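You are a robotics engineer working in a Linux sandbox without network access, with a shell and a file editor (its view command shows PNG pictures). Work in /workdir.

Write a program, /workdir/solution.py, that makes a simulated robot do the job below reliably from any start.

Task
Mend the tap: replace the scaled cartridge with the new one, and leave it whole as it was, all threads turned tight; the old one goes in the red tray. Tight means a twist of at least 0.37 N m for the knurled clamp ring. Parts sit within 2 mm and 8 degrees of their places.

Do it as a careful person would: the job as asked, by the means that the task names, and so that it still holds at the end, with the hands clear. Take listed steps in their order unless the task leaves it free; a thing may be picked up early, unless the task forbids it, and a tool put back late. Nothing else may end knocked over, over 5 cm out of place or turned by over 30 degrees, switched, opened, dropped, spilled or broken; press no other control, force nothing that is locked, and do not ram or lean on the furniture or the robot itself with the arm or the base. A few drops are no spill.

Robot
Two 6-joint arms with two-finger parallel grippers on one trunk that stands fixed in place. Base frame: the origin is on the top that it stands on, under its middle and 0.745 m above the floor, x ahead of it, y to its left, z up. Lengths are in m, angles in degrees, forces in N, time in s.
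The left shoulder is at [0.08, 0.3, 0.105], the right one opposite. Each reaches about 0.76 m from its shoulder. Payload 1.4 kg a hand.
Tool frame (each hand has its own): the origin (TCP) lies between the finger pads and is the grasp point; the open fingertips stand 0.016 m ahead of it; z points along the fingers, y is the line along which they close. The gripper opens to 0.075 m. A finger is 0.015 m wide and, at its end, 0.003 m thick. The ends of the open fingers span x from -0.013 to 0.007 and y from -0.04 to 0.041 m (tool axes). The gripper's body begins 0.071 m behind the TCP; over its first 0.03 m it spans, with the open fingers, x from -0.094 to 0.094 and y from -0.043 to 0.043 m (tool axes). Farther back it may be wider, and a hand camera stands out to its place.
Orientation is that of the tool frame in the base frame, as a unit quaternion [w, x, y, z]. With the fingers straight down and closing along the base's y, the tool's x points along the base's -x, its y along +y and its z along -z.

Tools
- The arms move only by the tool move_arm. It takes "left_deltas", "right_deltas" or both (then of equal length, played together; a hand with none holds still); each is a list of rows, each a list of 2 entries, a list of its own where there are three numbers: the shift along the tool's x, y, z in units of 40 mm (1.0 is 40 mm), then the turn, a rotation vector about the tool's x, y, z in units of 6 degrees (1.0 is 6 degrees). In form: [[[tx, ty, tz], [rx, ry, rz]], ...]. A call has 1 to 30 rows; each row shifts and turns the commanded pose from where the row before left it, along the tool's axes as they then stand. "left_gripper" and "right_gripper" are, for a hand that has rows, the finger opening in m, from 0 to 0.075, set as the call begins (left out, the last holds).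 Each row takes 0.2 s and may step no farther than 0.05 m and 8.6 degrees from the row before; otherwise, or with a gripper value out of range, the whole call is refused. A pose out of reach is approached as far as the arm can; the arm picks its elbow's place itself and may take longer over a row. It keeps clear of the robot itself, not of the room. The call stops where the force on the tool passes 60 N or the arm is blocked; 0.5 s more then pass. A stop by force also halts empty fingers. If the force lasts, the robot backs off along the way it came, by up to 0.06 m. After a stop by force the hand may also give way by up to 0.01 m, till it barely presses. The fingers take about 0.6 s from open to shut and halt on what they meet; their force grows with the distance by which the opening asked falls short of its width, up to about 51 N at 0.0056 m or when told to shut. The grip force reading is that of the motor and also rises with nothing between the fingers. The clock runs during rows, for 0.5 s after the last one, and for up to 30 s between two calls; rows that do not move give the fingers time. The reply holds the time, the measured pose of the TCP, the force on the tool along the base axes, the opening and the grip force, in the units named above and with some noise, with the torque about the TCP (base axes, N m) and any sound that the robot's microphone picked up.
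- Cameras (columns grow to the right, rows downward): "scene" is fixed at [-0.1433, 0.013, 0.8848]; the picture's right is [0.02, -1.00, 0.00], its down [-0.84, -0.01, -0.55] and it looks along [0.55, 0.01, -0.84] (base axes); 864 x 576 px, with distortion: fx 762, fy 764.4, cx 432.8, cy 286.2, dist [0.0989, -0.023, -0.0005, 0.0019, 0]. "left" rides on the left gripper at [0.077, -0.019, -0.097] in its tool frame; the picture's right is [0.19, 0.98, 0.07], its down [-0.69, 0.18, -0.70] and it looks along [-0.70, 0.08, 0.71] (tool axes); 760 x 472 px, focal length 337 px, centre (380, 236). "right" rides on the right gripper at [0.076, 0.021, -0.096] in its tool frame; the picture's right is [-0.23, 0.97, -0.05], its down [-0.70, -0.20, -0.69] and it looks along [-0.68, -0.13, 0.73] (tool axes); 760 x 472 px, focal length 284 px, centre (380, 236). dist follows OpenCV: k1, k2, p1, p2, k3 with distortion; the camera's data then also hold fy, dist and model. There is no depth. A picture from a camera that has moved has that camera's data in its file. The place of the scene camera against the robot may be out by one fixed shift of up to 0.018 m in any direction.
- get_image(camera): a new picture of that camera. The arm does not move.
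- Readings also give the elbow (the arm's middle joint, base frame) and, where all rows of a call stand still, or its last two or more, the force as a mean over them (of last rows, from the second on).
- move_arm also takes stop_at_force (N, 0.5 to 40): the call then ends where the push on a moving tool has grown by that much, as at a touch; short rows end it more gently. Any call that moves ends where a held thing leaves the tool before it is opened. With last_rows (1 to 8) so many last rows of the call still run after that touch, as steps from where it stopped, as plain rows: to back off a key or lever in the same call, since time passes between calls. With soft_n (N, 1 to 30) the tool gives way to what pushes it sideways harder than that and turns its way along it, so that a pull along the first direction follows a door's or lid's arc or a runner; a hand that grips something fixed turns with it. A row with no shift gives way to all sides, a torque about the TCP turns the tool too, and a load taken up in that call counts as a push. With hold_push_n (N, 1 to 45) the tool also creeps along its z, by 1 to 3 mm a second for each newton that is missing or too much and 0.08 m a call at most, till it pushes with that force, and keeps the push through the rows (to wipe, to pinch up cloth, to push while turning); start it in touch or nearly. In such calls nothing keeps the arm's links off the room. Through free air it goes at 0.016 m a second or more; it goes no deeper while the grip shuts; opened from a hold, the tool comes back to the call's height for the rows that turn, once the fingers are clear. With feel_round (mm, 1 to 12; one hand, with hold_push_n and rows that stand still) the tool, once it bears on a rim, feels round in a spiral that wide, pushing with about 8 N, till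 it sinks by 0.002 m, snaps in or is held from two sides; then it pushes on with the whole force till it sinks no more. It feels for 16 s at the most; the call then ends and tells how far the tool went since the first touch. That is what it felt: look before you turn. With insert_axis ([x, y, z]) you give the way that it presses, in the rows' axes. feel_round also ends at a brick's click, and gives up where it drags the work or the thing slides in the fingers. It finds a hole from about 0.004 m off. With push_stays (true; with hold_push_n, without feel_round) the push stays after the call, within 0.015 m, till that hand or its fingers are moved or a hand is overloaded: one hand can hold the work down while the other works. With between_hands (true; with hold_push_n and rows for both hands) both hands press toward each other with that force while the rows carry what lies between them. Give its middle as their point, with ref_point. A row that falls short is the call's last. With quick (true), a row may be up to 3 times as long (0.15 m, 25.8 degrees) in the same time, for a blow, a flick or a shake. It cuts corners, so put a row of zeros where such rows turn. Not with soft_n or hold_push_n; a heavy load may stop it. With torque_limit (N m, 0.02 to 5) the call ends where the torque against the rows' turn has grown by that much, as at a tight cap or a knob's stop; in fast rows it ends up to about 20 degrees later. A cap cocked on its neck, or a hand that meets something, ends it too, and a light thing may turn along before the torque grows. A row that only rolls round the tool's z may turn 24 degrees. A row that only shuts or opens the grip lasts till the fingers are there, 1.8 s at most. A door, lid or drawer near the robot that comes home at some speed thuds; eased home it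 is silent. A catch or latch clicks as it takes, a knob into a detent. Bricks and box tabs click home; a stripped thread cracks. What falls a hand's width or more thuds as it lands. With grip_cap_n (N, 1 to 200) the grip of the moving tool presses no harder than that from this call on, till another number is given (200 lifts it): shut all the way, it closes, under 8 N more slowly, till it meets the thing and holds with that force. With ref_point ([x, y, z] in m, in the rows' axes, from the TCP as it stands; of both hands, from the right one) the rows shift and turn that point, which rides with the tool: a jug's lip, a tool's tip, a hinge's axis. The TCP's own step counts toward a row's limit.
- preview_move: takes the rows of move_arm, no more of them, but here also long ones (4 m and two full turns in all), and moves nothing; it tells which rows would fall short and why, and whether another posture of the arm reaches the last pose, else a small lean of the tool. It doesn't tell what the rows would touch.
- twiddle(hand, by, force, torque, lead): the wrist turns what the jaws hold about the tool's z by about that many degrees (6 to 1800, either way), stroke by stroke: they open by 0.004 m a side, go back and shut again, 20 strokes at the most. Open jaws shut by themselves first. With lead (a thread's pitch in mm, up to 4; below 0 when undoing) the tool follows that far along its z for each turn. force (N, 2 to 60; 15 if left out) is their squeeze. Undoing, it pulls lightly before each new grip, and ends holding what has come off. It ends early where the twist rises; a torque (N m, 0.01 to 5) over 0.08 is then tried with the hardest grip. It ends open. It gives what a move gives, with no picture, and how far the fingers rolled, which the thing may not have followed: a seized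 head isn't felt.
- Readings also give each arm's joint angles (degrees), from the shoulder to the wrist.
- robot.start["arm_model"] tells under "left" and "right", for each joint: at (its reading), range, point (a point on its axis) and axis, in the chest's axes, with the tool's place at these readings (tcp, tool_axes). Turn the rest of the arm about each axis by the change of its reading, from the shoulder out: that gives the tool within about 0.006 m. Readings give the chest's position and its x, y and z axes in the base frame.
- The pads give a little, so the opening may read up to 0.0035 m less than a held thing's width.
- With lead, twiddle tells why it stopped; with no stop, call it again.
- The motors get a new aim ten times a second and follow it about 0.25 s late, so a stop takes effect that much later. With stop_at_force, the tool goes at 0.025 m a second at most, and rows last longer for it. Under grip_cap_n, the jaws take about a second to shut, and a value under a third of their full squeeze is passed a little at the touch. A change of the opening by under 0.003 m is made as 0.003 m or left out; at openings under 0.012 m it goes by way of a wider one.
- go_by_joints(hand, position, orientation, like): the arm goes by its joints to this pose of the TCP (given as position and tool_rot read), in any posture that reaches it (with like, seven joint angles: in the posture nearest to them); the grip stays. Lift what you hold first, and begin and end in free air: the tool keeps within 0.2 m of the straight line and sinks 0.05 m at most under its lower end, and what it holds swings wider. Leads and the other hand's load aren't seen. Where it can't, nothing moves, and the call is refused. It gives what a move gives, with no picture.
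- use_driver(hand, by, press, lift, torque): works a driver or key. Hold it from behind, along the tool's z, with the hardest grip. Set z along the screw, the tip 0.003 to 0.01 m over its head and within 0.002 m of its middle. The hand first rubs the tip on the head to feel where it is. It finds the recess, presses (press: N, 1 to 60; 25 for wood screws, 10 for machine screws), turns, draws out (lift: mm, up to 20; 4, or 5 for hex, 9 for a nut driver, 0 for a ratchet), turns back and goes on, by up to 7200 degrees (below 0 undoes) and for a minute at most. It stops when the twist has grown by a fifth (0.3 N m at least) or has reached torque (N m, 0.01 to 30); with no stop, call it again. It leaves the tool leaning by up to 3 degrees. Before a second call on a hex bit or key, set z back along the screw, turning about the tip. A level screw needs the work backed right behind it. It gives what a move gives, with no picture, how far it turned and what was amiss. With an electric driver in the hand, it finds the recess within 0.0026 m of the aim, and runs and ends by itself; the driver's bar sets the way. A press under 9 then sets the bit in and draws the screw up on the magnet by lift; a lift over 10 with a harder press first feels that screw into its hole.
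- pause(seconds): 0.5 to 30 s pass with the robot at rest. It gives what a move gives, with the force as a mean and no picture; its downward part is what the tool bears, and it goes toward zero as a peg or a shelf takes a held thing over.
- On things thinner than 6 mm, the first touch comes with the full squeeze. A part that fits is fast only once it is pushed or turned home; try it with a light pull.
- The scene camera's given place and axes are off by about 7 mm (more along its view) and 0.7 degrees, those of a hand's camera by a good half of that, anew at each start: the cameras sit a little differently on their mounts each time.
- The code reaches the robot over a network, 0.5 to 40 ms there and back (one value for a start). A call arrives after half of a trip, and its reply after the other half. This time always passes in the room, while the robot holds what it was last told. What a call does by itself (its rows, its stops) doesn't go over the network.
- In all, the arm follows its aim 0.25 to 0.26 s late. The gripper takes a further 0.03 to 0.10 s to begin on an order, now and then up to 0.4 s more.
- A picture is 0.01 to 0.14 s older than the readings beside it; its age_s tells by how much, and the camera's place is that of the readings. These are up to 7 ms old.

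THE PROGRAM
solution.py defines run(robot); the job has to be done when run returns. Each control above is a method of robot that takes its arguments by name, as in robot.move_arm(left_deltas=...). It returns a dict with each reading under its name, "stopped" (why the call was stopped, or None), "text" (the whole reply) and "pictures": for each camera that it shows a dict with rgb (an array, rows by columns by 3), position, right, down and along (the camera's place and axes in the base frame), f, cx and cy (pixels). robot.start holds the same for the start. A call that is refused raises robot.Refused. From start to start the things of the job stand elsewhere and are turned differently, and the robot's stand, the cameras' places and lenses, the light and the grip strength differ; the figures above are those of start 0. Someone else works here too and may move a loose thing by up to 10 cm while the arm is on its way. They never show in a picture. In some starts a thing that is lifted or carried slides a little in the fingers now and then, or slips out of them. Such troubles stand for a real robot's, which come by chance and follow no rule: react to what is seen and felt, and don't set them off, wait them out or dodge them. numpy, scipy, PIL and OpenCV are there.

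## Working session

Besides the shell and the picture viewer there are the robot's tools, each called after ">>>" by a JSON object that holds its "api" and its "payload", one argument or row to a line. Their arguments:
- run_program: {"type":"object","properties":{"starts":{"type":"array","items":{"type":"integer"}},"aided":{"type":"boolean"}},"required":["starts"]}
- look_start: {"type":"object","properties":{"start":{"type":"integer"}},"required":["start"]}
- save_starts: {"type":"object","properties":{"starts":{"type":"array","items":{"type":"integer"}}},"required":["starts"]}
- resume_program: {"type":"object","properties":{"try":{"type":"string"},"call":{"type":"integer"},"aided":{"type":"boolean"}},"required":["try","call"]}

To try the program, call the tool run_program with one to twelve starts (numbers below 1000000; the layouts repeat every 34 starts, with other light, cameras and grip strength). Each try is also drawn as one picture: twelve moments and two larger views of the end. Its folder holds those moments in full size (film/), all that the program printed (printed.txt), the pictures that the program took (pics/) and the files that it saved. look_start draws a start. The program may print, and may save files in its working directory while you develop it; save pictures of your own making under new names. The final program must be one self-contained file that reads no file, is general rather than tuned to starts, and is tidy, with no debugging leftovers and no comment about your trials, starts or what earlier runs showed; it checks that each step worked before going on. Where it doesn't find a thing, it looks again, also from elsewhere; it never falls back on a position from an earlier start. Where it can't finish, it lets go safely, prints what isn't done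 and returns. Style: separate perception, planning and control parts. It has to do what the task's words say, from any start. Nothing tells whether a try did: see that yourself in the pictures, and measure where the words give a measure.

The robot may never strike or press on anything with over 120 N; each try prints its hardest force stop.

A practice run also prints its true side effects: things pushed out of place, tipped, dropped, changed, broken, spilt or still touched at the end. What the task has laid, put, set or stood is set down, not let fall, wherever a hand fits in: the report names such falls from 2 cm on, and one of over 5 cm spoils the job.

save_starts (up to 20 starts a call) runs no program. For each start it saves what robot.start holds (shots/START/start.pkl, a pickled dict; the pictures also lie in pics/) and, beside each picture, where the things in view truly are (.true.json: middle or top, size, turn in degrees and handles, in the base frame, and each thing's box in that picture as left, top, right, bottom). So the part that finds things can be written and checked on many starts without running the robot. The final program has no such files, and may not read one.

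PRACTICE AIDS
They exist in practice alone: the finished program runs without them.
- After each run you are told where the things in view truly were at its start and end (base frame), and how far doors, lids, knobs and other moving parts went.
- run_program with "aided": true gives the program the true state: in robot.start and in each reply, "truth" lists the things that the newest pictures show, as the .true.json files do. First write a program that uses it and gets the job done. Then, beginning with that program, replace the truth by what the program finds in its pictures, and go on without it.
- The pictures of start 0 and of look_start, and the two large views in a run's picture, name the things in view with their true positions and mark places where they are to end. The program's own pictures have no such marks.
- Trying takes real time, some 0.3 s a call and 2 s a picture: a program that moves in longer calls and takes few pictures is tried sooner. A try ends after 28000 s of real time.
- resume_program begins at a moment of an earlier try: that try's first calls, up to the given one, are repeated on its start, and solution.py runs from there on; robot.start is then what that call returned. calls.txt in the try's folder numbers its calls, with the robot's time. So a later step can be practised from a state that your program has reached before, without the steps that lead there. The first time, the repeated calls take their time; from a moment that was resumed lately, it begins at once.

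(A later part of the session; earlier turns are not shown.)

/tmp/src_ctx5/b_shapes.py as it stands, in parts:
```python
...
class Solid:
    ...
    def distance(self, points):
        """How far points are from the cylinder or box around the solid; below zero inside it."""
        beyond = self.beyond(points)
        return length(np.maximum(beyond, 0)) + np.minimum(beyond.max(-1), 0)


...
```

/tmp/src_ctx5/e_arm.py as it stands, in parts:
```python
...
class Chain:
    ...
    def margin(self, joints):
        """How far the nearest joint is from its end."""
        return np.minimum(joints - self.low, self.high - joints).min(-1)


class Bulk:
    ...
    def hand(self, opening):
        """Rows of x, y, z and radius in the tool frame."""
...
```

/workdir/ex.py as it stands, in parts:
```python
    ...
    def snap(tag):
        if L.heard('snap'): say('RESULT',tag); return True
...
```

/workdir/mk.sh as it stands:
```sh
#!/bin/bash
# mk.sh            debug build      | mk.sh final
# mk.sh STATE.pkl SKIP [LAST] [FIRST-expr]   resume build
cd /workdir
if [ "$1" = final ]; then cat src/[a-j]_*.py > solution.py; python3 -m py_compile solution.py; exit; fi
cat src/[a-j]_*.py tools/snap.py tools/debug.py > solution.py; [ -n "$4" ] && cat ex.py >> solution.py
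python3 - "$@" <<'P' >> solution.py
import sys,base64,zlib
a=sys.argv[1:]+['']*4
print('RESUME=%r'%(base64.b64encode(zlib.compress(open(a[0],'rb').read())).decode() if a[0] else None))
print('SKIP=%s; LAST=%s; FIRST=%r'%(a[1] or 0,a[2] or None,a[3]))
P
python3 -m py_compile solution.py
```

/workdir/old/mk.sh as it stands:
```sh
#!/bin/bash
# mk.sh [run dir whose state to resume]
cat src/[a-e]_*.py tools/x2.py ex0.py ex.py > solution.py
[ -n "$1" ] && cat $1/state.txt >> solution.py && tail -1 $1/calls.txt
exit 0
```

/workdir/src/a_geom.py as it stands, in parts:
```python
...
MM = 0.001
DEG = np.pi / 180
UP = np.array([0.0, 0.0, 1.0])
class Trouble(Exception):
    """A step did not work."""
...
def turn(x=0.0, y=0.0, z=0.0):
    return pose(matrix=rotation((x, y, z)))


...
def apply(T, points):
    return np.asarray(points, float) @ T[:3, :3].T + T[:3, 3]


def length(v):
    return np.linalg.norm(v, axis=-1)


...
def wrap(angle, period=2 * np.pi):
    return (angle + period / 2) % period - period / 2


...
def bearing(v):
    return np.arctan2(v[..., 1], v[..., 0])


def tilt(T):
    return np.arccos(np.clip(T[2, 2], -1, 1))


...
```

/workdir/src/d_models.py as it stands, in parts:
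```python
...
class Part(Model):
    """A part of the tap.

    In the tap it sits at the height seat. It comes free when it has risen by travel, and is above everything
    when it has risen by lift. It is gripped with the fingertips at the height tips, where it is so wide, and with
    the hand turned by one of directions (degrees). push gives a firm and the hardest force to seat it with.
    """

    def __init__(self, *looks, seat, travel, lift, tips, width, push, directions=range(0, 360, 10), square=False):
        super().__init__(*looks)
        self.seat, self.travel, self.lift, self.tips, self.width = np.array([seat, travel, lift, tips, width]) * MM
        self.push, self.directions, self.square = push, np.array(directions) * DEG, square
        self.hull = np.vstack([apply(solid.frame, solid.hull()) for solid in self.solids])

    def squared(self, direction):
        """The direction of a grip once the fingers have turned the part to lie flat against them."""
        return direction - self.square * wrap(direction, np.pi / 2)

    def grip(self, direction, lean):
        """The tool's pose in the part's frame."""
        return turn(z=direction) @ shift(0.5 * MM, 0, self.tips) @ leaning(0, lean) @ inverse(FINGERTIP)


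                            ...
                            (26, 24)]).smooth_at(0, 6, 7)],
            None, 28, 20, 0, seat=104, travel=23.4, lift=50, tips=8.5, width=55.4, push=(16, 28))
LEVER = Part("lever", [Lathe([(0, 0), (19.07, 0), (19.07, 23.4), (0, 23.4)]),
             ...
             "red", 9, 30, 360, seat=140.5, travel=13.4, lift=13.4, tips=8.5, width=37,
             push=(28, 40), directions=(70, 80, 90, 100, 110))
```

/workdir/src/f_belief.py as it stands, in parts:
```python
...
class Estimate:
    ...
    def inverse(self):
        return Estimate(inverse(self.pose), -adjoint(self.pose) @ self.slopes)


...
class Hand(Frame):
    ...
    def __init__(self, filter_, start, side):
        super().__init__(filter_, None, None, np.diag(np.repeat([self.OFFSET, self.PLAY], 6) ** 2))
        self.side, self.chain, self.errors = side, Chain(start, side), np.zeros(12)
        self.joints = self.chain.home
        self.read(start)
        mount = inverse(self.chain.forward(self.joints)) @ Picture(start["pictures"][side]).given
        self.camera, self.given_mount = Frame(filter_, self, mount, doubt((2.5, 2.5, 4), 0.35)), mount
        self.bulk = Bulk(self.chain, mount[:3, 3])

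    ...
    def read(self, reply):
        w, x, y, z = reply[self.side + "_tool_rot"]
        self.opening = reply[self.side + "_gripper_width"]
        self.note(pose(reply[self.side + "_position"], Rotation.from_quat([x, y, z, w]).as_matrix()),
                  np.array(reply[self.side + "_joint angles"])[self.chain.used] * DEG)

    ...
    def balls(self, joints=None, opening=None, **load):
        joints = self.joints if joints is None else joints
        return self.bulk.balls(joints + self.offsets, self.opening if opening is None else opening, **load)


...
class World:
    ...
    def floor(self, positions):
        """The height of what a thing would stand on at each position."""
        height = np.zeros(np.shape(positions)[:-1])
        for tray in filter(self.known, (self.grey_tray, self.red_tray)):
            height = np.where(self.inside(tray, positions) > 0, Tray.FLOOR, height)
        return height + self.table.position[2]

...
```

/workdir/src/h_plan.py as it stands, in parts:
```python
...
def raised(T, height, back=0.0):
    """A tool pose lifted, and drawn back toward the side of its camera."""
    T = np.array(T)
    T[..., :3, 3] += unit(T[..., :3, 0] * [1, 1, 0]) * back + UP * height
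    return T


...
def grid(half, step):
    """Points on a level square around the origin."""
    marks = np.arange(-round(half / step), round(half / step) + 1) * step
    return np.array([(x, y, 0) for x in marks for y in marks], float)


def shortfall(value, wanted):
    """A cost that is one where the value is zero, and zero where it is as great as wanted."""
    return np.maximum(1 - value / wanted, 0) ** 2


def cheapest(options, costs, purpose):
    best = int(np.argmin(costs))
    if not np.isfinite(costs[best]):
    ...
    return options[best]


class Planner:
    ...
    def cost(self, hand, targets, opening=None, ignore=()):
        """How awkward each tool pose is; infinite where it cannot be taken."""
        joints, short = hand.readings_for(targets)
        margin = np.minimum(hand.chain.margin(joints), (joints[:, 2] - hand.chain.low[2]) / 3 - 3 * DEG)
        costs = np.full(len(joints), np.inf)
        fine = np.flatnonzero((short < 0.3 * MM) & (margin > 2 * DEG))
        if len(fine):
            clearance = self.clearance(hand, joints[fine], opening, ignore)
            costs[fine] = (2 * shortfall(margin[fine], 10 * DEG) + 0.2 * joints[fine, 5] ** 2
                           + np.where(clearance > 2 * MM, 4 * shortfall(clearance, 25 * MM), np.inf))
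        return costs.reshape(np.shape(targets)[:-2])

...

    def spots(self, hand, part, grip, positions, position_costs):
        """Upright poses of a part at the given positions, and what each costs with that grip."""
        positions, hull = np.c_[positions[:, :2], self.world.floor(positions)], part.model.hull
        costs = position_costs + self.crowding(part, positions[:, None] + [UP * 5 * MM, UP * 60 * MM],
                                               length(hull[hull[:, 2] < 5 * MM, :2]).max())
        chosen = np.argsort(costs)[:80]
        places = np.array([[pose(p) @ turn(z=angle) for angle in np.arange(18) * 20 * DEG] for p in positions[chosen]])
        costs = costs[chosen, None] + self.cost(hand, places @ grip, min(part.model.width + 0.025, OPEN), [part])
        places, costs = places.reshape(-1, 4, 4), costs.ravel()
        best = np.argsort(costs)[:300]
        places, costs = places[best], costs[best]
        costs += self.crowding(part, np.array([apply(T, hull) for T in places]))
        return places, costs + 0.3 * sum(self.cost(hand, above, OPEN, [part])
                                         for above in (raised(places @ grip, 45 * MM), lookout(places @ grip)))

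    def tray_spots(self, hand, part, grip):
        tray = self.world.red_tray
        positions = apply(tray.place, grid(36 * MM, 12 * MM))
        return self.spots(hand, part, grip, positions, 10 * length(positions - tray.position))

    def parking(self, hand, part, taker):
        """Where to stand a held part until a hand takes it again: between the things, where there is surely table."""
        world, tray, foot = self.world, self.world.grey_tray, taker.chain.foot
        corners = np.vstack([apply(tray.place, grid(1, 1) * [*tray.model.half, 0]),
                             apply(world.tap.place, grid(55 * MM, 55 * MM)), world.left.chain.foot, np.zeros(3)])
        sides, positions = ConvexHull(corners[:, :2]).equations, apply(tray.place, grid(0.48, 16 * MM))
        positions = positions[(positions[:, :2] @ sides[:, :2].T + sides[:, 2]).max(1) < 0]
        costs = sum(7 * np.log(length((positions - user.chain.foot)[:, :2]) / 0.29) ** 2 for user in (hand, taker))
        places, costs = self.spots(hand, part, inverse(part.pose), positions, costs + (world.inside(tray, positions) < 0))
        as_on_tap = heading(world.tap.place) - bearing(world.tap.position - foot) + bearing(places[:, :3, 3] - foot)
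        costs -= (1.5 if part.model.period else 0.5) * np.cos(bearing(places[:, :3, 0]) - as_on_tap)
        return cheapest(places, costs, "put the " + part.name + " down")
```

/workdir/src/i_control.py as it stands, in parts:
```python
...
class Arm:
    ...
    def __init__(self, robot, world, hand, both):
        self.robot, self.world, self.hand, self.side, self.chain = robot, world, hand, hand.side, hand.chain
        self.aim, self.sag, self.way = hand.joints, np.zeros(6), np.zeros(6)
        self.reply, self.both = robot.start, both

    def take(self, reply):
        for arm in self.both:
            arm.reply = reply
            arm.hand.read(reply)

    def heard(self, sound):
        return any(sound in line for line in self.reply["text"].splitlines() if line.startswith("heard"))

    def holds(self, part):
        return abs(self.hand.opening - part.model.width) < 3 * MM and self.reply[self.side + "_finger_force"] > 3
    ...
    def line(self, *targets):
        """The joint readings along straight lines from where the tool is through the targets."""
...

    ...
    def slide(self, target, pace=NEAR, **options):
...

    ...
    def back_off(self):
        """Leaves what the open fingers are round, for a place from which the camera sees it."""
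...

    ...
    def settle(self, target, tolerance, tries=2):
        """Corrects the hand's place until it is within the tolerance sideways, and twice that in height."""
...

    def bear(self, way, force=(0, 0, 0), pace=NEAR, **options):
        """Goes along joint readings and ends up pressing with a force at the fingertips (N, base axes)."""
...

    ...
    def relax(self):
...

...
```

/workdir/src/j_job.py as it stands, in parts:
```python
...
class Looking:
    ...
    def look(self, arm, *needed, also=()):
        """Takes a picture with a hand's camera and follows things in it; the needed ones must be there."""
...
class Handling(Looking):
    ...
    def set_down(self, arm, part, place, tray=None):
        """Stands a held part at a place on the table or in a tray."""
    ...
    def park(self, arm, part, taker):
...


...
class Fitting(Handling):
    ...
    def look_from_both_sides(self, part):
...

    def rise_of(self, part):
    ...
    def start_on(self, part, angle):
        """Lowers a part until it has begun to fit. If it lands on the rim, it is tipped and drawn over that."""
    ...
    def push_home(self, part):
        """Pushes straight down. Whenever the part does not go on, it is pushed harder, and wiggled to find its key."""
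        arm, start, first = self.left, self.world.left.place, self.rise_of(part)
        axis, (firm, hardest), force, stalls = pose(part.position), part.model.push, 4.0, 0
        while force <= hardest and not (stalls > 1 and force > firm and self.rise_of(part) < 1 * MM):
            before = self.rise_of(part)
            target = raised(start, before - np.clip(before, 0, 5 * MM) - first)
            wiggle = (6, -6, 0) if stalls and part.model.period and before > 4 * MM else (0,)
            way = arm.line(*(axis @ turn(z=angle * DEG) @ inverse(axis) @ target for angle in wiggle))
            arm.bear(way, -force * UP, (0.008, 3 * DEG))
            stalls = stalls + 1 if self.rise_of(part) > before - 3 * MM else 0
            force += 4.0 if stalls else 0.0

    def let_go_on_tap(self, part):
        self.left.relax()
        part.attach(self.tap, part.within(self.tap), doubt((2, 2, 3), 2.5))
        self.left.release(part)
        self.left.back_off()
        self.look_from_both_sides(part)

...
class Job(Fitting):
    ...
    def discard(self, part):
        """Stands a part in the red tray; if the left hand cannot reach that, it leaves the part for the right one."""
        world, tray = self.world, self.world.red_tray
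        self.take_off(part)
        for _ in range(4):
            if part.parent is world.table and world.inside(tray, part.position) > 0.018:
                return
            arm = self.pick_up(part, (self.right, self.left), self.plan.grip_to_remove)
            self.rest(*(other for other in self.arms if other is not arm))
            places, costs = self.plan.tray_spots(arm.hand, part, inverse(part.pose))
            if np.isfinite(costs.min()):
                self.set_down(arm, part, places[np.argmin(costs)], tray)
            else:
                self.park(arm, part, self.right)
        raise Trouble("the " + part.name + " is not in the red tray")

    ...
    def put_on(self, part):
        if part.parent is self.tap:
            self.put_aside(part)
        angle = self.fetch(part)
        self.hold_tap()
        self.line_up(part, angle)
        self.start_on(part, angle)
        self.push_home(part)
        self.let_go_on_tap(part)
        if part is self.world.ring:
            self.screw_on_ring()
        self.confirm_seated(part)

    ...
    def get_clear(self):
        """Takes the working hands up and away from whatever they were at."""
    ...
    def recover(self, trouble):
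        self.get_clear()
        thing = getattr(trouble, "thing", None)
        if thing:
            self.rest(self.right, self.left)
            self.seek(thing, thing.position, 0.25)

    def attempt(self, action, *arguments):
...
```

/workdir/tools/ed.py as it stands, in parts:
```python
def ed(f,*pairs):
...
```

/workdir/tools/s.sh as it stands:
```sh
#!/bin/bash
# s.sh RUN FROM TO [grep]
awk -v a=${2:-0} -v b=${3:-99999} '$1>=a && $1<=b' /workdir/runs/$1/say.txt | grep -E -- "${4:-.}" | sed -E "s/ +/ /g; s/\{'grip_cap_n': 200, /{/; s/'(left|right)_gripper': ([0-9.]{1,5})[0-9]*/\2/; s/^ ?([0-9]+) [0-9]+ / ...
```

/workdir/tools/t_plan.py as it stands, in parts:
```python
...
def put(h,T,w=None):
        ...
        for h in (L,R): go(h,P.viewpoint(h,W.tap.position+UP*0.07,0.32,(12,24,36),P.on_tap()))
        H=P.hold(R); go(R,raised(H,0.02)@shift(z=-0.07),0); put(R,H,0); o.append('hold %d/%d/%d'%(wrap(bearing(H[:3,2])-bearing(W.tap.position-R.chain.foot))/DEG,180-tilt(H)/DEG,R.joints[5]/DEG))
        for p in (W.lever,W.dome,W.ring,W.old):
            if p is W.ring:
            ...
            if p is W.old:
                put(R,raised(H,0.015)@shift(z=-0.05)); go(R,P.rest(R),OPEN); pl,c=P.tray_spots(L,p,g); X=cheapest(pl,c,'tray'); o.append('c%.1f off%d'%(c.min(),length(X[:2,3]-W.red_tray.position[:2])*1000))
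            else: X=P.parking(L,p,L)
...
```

```bash
cd /workdir; W=150 tools/s.sh 024_start3 328 341 '^ *[0-9]+ +[0-9]+ +(\. move r|bear)' | tail -5; W=170 tools/s.sh 024_start3 0 999 'TRIAL|RESULT|pop|!!|leant' | cut -c1-120 | head -50; W=170 tools/s.sh 024_start3 340 362 'bear.*ontap' | sed -E 's/miss \[[^]]*\] //'
```

```text
337 bear miss [0.6 -1.5 1.9 -0.3 -0.5 -0.3] ontap[1.7 0.7 1.9 0.4 -0.3 -0.0]
338 bear miss [1.1 -1.1 2.3 -0.3 -0.5 -0.2] ontap[1.3 1.2 2.3 0.4 -0.4 0.0]
339 bear miss [-0.9 -2.8 0.3 -1.8 0.3 0.4] ontap[1.8 -0.1 0.3 1.2 -0.7 0.0]
340 bear miss [-1.3 -2.8 -0.3 -1.8 0.5 0.5] ontap[1.7 -0.6 -0.3 0.9 -0.6 -0.0]
341 bear miss [-1.6 -2.8 -0.8 -1.6 0.9 0.5] ontap[1.5 -1.0 -0.8 0.6 -0.4 -0.0]
308 . go_b r 0 [400.2 73.6 26.5] w0.0 g42 F [-1 -0 2] Tz-0.03 ## the right forearm leant on something, up to 5 N
318 TRIAL [0.0 0 0 0.0 0 0.0]
332 RESULT force 20
338 TRIAL [-1.6 1.1 0 1.6 1.1 0.0]
353 RESULT none
359 TRIAL [-2.1 -3.8 0 -0.7 0 0.0]
374 RESULT none
380 TRIAL [-7.0 -0.7 0 -1.5 -0.9 0.0]
395 RESULT none
399 l 1 [386.8 132.6 124.6] w55.2 g53 F [-4 2 -3] Tz-0.03 ## heard: pop
399 TRIAL [-1.6 -0.9 0 0.5 1.3 0.0]
413 RESULT force 20
419 TRIAL [-0.4 4.1 0 -0.8 0.4 0.0]
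434 RESULT none
440 TRIAL [2.7 0.3 0 -0.9 -1.1 0.0]
455 RESULT none
461 TRIAL [-1.4 0.7 0 -1.2 -0.3 0.0]
462 l 16 [387.1 135.1 117.1] w54.8 g51 F [-1 0 1] Tz0.03 ## heard: pop
476 RESULT force 28
340 bear ontap[1.7 -0.6 -0.3 0.9 -0.6 -0.0]
341 bear ontap[1.5 -1.0 -0.8 0.6 -0.4 -0.0]
342 bear ontap[3.9 -1.4 -0.6 0.5 -1.0 0.0]
343 bear ontap[0.9 0.8 -0.5 0.8 -0.5 -0.0]
344 bear ontap[-2.2 -1.3 -1.5 0.2 0 0.0]
345 bear ontap[1.5 -3.7 -1.3 -0.2 -0.4 0.0]
346 bear ontap[2.2 -0.2 -0.9 3.1 -1.5 -0.0]
347 bear ontap[1.5 -1.4 -1.3 -0.1 1.1 0.0]
348 bear ontap[-0.1 -1.0 -1.5 -1.3 1.1 0.0]
349 bear ontap[0.5 0.2 -1.2 1.9 -1.3 0.0]
350 bear ontap[1.4 -0.9 -1.2 0.9 0.2 -0.0]
351 bear ontap[1.5 -1.1 -1.5 0.6 -0.1 0.0]
352 bear ontap[0.3 -2.2 -2.4 0.4 0.3 -0.0]
353 bear ontap[-0.7 -4.6 -8.5 -0.5 0.8 -0.0]
355 bear ontap[0.6 0.9 0.5 0.8 -0.3 0.0]
356 bear ontap[0.8 1.1 0.8 0.8 -0.3 -0.0]
357 bear ontap[0.7 1.3 0.9 0.6 -0.1 -0.0]
358 bear ontap[1.2 1.3 1.6 0.7 -0.2 0.0]
359 bear ontap[1.3 1.5 1.8 0.7 -0.2 -0.0]
360 bear ontap[0.2 0.6 -0.4 0.3 0 -0.0]
361 bear ontap[0.1 0.4 -0.6 0.3 0 0.0]
362 bear ontap[-0.6 -0.7 -1.6 0.1 0.2 -0.0]
```

```bash
cd /workdir; W=150 tools/s.sh 024_start3 309 319 ; W=170 tools/s.sh 024_start3 0 999 ' r [0-9]|see r' | tail -4
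```

```text
309 . go_b l 0 [386.6 130.8 119.7] w55.5 g55 F [-2 1 -0] Tz-0.04 
309 >rest right
310 r 1 [399.6 74.6 27.5] w0.0 g41 F [1 1 0] Tz0.00 
311 r 5 [402.5 26.5 43.7] w0.0 g42 F [1 2 -2] Tz-0.04 
312 r 17 {0.075} [290.8 -383.0 196.9] w75.0 g0 F [3 0 1] Tz-0.05 
312 >hold_tap
313 r 13 {0.0} [383.5 29.0 91.7] w0.0 g38 F [-3 -1 1] Tz-0.03 
314 see r tap 0.59/0.59 n534 d[-0.5 0.6 2.0 0 0.2 -0.0] err[6 3 0 0]
315 r 6 [386.9 72.5 35.7] w0.0 g38 F [-2 -2 1] Tz0.02 
316 see r tap 0.48/0.48 n531 d[-0.5 -0.9 2.9 0 0.3 0.2] err[6 3 0 0]
317 r 6 [389.9 79.3 28.0] w0.0 g38 F [1 -0 2] Tz0.04 
317 bear miss [1.7 0.7 8.1 1.0 -0.6 -0.1] 
318 r 11 [386.4 75.0 18.4] w0.0 g38 F [0 -0 24] Tz-0.05 
318 bear miss [-3.5 -4.5 -9.5 -1.6 0.9 -0.3] 
318 TRIAL [0.0 0 0 0.0 0 0.0]
319 l 5 [386.3 132.4 119.3] w55.5 g55 F [-2 0 3] Tz0.06 
319 bear miss [-0.2 -0.2 0.8 -0.2 -0.4 0.1] ontap[0.3 0 0.9 0.4 -0.2 0.0]
315 r 6 [386.9 72.5 35.7] w0.0 g38 F [-2 -2 1] Tz0.02 
316 see r tap 0.48/0.48 n531 d[-0.5 -0.9 2.9 0 0.3 0.2] err[6 3 0 0]
317 r 6 [389.9 79.3 28.0] w0.0 g38 F [1 -0 2] Tz0.04 
318 r 11 [386.4 75.0 18.4] w0.0 g38 F [0 -0 24] Tz-0.05 
```

View /workdir/runs/024_start3/film.png

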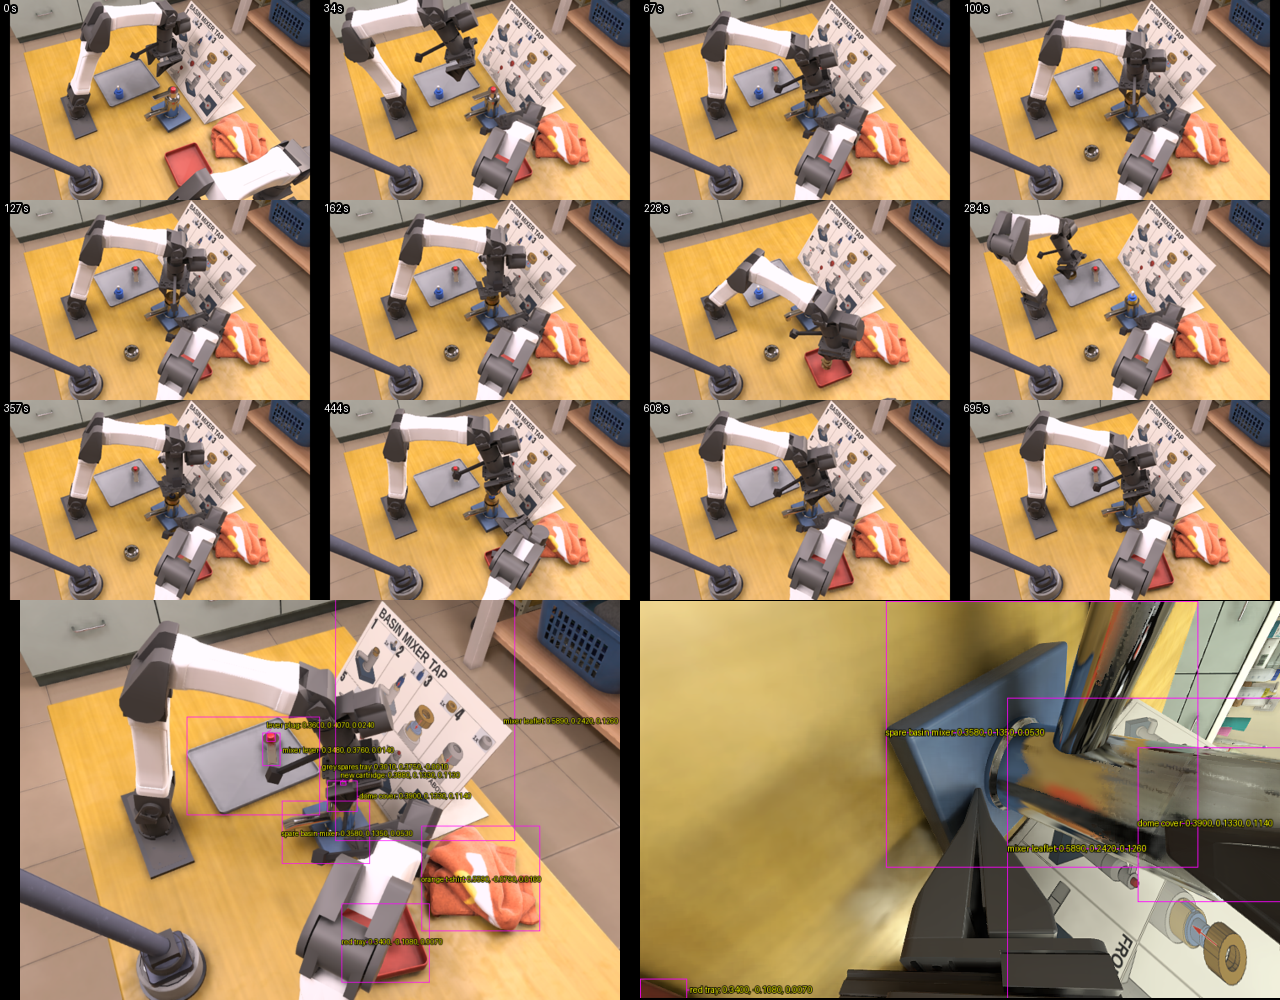

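```bash
cd /workdir && export OMP_NUM_THREADS=1 OPENBLAS_NUM_THREADS=1 && python3 - <<'EOF'
exec(open('tools/ed.py').read())
ed('i','''    def heard(self, sound):
        return any(sound in line for line in self.reply["text"].splitlines() if line.startswith("heard"))

''','','''self.reply, self.both = robot.start, both''','''self.reply, self.both, self.heard = robot.start, both, ""''',
'''            arm.hand.read(reply)
''','''            arm.hand.read(reply)
            arm.heard += "".join(line for line in reply["text"].splitlines() if line.startswith("heard"))
''')
ed('d','''tips, width, push, directions=range(0, 360, 10), square=False):''','''tips, width, push, crown=None, directions=range(0, 360, 10),
                 square=False):''',
'''self.push, self.directions, self.square = push, np.array(directions) * DEG, square''','''self.push, self.crown, self.directions, self.square = push, crown, np.array(directions) * DEG, square''',
'''the hardest force to seat it with.''','''the hardest force to seat it with
    while it is held. A part that snaps into place has a crown: the height and the width at which to press on it.''',
'push=(16, 28))','push=(20, 20), crown=(31.5, 34))','push=(28, 40),','push=(20, 20), crown=(23.4, 25),')
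ed('j','''            arm.bear(way, -force * UP, (0.008, 3 * DEG))
''','''            arm.bear(way, -force * UP, (0.008, 3 * DEG))
            if "snap" in arm.heard:
                return
''','''    def let_go_on_tap(self''','''    def snap_home(self, part, grip):
        """Presses on top of a part with the fingertips, which cannot slide off there, until it is heard to snap."""
        arm, (height, width) = self.left, np.array(part.model.crown) * MM
        on_top = raised(grip, part.model.seat + height - part.model.tips + 4 * MM, -3 * MM)
        arm.slide(self.tap.place @ raised(on_top, 10 * MM), opening=width)
        self.look(arm, self.tap)
        arm.settle(self.tap.place @ raised(on_top, 5 * MM), 1 * MM)
        for force in (3, 16, 22, 28, 34, 40, 46):
            if "snap" not in arm.heard:
                arm.bear(arm.line(self.tap.place @ on_top), -force * UP, (0.008, 3 * DEG))
        arm.relax()
        arm.back_off()
        self.look_from_both_sides(part)
        if "snap" not in arm.heard:
            raise Trouble("the " + part.name + " does not snap into place")

    def let_go_on_tap(self''','''        self.start_on(part, angle)
        self.push_home(part)
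        self.let_go_on_tap(part)
''','''        grip, self.left.heard = turn(z=angle) @ inverse(part.pose), ""
        self.start_on(part, angle)
        self.push_home(part)
        self.let_go_on_tap(part)
        if part.model.crown and "snap" not in self.left.heard and self.rise_of(part) < 5 * MM:
            self.snap_home(part, grip)
''')
ed('tools/t_plan.py',"put(R,H,0)\n            X=","put(R,H,0); o.append('H2 %d/%d/%d clr %d'%(wrap(bearing(H[:3,2])-bearing(W.tap.position-R.chain.foot))/DEG,180-tilt(H)/DEG,R.joints[5]/DEG,1000*(W.old.model.solids[1].distance(apply(inverse(W.old.place),R.balls()[0]))-R.balls()[1]).min()))\n            X=")
EOF
python3 tools/t_plan.py "range(34)" | sed -E 's/ lev .* old [^ ]+//; s/>T[0-9]+ [^ ]+ new r[0-9]+ [^ ]+//' 
```

```text
0 hold 20/52/62 c0.0 off0  H2 20/52/62 clr 57 >6/22 >16/22 >-3/22 >6/22 minclr 13 17 4s
1 hold 20/46/59 c0.0 off0  REGRIP H2 40/46/34 clr 28 >-54/30 >6/14 >-4/22 >16/22 minclr 6 15 5s
2 hold 29/46/52 c0.0 off0  H2 29/46/52 clr 71 >6/22 >-4/22 >-4/22 >6/22 minclr 13 17 4s
3 hold 29/46/53 c0.0 off0  H2 29/46/53 clr 71 >18/22 >3/22 >-6/22 >13/22 minclr 13 17 4s
4 hold 20/46/54 c0.3 off16  H2 20/46/54 clr 42 >12/22 >12/22 >2/22 >12/22 minclr 13 17 4s
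5 hold 20/46/64 c0.0 off0  H2 20/46/64 clr 40 >10/22 >-4/14 >-14/22 >5/22 minclr 13 17 3s
6 hold 29/46/49 c0.0 off0  REGRIP H2 29/46/49 clr 31 >-26/22 >3/22 >3/22 >44/22 minclr 13 17 4s
7 hold 29/46/52 c0.0 off0  REGRIP H2 0/46/84 clr 20 >23/22 >-16/22 >-56/14 >3/22 minclr 2 20 4s
8 hold 29/46/53 c0.0 off0  H2 29/46/53 clr 59 >-39/22 >-19/22 >0/22 >30/22 minclr 13 17 4s
9 hold 40/46/36 c0.0 off0  H2 40/46/36 clr 40 >-45/22 >4/22 >-15/22 >25/22 minclr 13 17 3s
10 hold 20/46/58 c0.0 off0  H2 29/46/46 clr 27 >-40/22 >0/22 >9/22 >29/22 minclr 14 17 3s
11 hold 20/46/53 c0.1 off0  H2 9/46/66 clr 21 >-33/22 >-3/22 >-3/22 >36/22 minclr 13 17 3s
12 hold 30/46/51 c0.0 off0  H2 30/46/51 clr 51 >62/30 >11/22 >11/22 >42/22 minclr 14 13 3s
13 hold 29/46/50 c0.0 off0  H2 29/46/50 clr 36 >34/22 >-5/22 >-5/22 >14/22 minclr 13 11 4s
14 hold 40/46/39 c0.0 off0  REGRIP H2 -10/46/95 clr 31 >-53/30 >-12/30 TROUBLE no reachable pose to grip the dome minclr 14 12 4s
16 hold 20/46/61 c0.0 off0  H2 40/46/37 clr 31 >-49/14 >0/22 >-19/22 >20/22 minclr 14 17 3s
17 hold 30/46/55 c0.0 off0  H2 30/46/55 clr 31 >44/22 >4/22 >4/22 >24/22 minclr 7 0 4s
18 hold 40/46/40 c0.0 off0  H2 40/46/40 clr 25 >-39/22 >-8/22 >1/22 >31/22 minclr 13 17 4s
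19 hold 20/46/56 c0.0 off0  H2 20/46/56 clr 32 >-41/22 >9/22 >-1/22 >29/22 minclr 14 17 3s
20 hold 20/46/58 c0.1 off12  REGRIP H2 20/46/58 clr 59 >16/22 >-3/22 >-3/22 >-3/22 minclr 13 17 4s
21 hold 20/46/53 TROUBLE no reachable pose to tray minclr 19 6 2s
22 hold 30/46/54 c0.0 off0  H2 30/46/54 clr 36 >8/14 >3/22 >13/22 >3/22 minclr 13 11 4s
23 hold 20/52/63 c0.0 off0  H2 20/52/63 clr 83 >-50/22 >-10/22 >0/22 >19/22 minclr 14 17 4s
24 hold 29/46/46 c0.0 off0  H2 0/46/82 clr 23 >-31/22 >-1/22 >-1/22 >39/22 minclr 13 17 4s
25 hold 30/52/50 c0.0 off0  REGRIP H2 30/52/50 clr 32 >-6/22 >-6/22 >3/22 >3/22 minclr 13 17 4s
26 hold 20/46/60 c0.0 off0  H2 20/46/60 clr 67 >-24/22 >5/22 >-14/22 >-4/22 minclr 13 17 4s
27 hold 20/46/60 c0.0 off0  H2 29/46/48 clr 26 >-41/22 >0/22 >0/22 >29/22 minclr 14 17 4s
28 hold 29/46/54 c0.0 off0  REGRIP H2 29/46/54 clr 73 >20/22 >0/22 >-9/22 >0/22 minclr 13 17 4s
29 hold 30/52/50 c0.0 off0  REGRIP H2 30/52/50 clr 49 >44/22 >3/22 >-6/22 >24/22 minclr 14 17 4s
30 hold 30/46/52 c0.0 off0  H2 30/46/52 clr 43 >-39/22 >1/22 >1/22 >31/22 minclr 14 17 4s
31 hold 29/46/54 c0.0 off0  H2 29/46/54 clr 71 >-4/14 >-19/22 >0/22 >-9/22 minclr 13 17 4s
33 hold 20/52/64 c0.0 off0  H2 20/52/64 clr 78 >33/22 >3/22 >13/22 >13/22 minclr 13 17 4s
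```

```bash
cd /workdir && export OMP_NUM_THREADS=1 OPENBLAS_NUM_THREADS=1 && python3 - <<'EOF'
exec(open('tools/ed.py').read())
ed('h','''    def tray_spots(self, hand, part, grip):
        tray = self.world.red_tray
        positions = apply(tray.place, grid(36 * MM, 12 * MM))
        return self.spots(hand, part, grip, positions, 10 * length(positions - tray.position))
''','''    def tray_spot(self, hand, part, holding_joints):
        """Where in the red tray to stand a held part, clear of the arm that holds the tap; None if out of reach."""
        tray, (middles, radii) = self.world.red_tray, self.world.right.balls(holding_joints, 0.0)
        positions = apply(tray.place, grid(33 * MM, 11 * MM))
        room = (length(positions[:, None] + UP * part.model.tips - middles) - radii).min(1)
        places, costs = self.spots(hand, part, positions, 10 * length(positions - tray.position) + 9 * shortfall(room, 0.06))
        return places[np.argmin(costs)] if np.isfinite(costs.min()) else None
''','''    def spots(self, hand, part, grip, positions, position_costs):
        """Upright poses of a part at the given positions, and what each costs with that grip."""
        positions, hull = np.c_[positions[:, :2], self.world.floor(positions)], part.model.hull''',
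'''    def spots(self, hand, part, positions, position_costs):
        """Upright poses of a held part at the given positions, and what each costs."""
        positions, hull, grip = np.c_[positions[:, :2], self.world.floor(positions)], part.model.hull, inverse(part.pose)''',
'self.spots(hand, part, inverse(part.pose), positions,','self.spots(hand, part, positions,',
'''            costs[fine] = (2 * shortfall(margin[fine], 10 * DEG) + 0.2 * joints[fine, 5] ** 2
''','''            costs[fine] = (2 * shortfall(margin[fine], 10 * DEG) + 0.2 * joints[fine, 5] ** 2
                           + sum(3 * shortfall(length(joints[fine] - bad), 50 * DEG) for bad in hand.troubled)
''')
ed('f','''        self.joints = self.chain.home
''','''        self.joints, self.troubled = self.chain.home, []  # troubled: postures in which something went wrong
''')
ed('j','''            places, costs = self.plan.tray_spots(arm.hand, part, inverse(part.pose))
            if np.isfinite(costs.min()):
                self.set_down(arm, part, places[np.argmin(costs)], tray)
            else:
                self.park(arm, part, self.right)
''','''            place = self.plan.tray_spot(arm.hand, part, self.holding_joints)
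            if place is None:
                self.park(arm, part, self.right)
            else:
                self.set_down(arm, part, place, tray)
''','''        self.get_clear()
        thing = getattr(trouble, "thing", None)
''','''        thing = getattr(trouble, "thing", None)
        if not thing:
            self.world.left.troubled.append(self.world.left.joints)
        self.get_clear()
''')
ed('tools/t_plan.py',"pl,c=P.tray_spots(L,p,g); X=cheapest(pl,c,'tray'); o.append('c%.1f off%d'%(c.min(),","X=P.tray_spot(L,p,HJ)\n                if X is None: raise Trouble('tray')\n                o.append('off%d'%(","put(R,H,0); o.append('hold","put(R,H,0); HJ=R.joints; o.append('hold")
EOF
python3 tools/t_plan.py "[1,7,11,14,16,24]" | sed -E 's/ lev .* old [^ ]+//; s/>T[0-9]+ [^ ]+ new r[0-9]+ [^ ]+//'; ./mk.sh 
```

```text
1 hold 20/46/59 off24  REGRIP H2 20/46/59 clr 31 >-54/30 >6/14 >-4/22 >16/22 minclr 6 15 4s
7 hold 29/46/52 off31  REGRIP H2 29/46/52 clr 34 >23/22 >-16/22 >3/22 >3/22 minclr 13 17 4s
11 hold 20/46/53 off22  H2 9/46/66 clr 39 >-33/22 >-3/22 >-3/22 >36/22 minclr 13 17 4s
14 hold 40/46/39 off31  REGRIP H2 40/46/39 clr 41 >-53/30 >-12/22 >7/22 >17/22 minclr 14 12 4s
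16 hold 20/46/61 off31  H2 20/46/61 clr 40 >-49/14 >0/22 >-19/22 >20/22 minclr 14 17 3s
24 hold 29/46/46 off31  H2 29/46/46 clr 28 >-31/22 >-1/22 >-1/22 >39/22 minclr 13 17 3s
```

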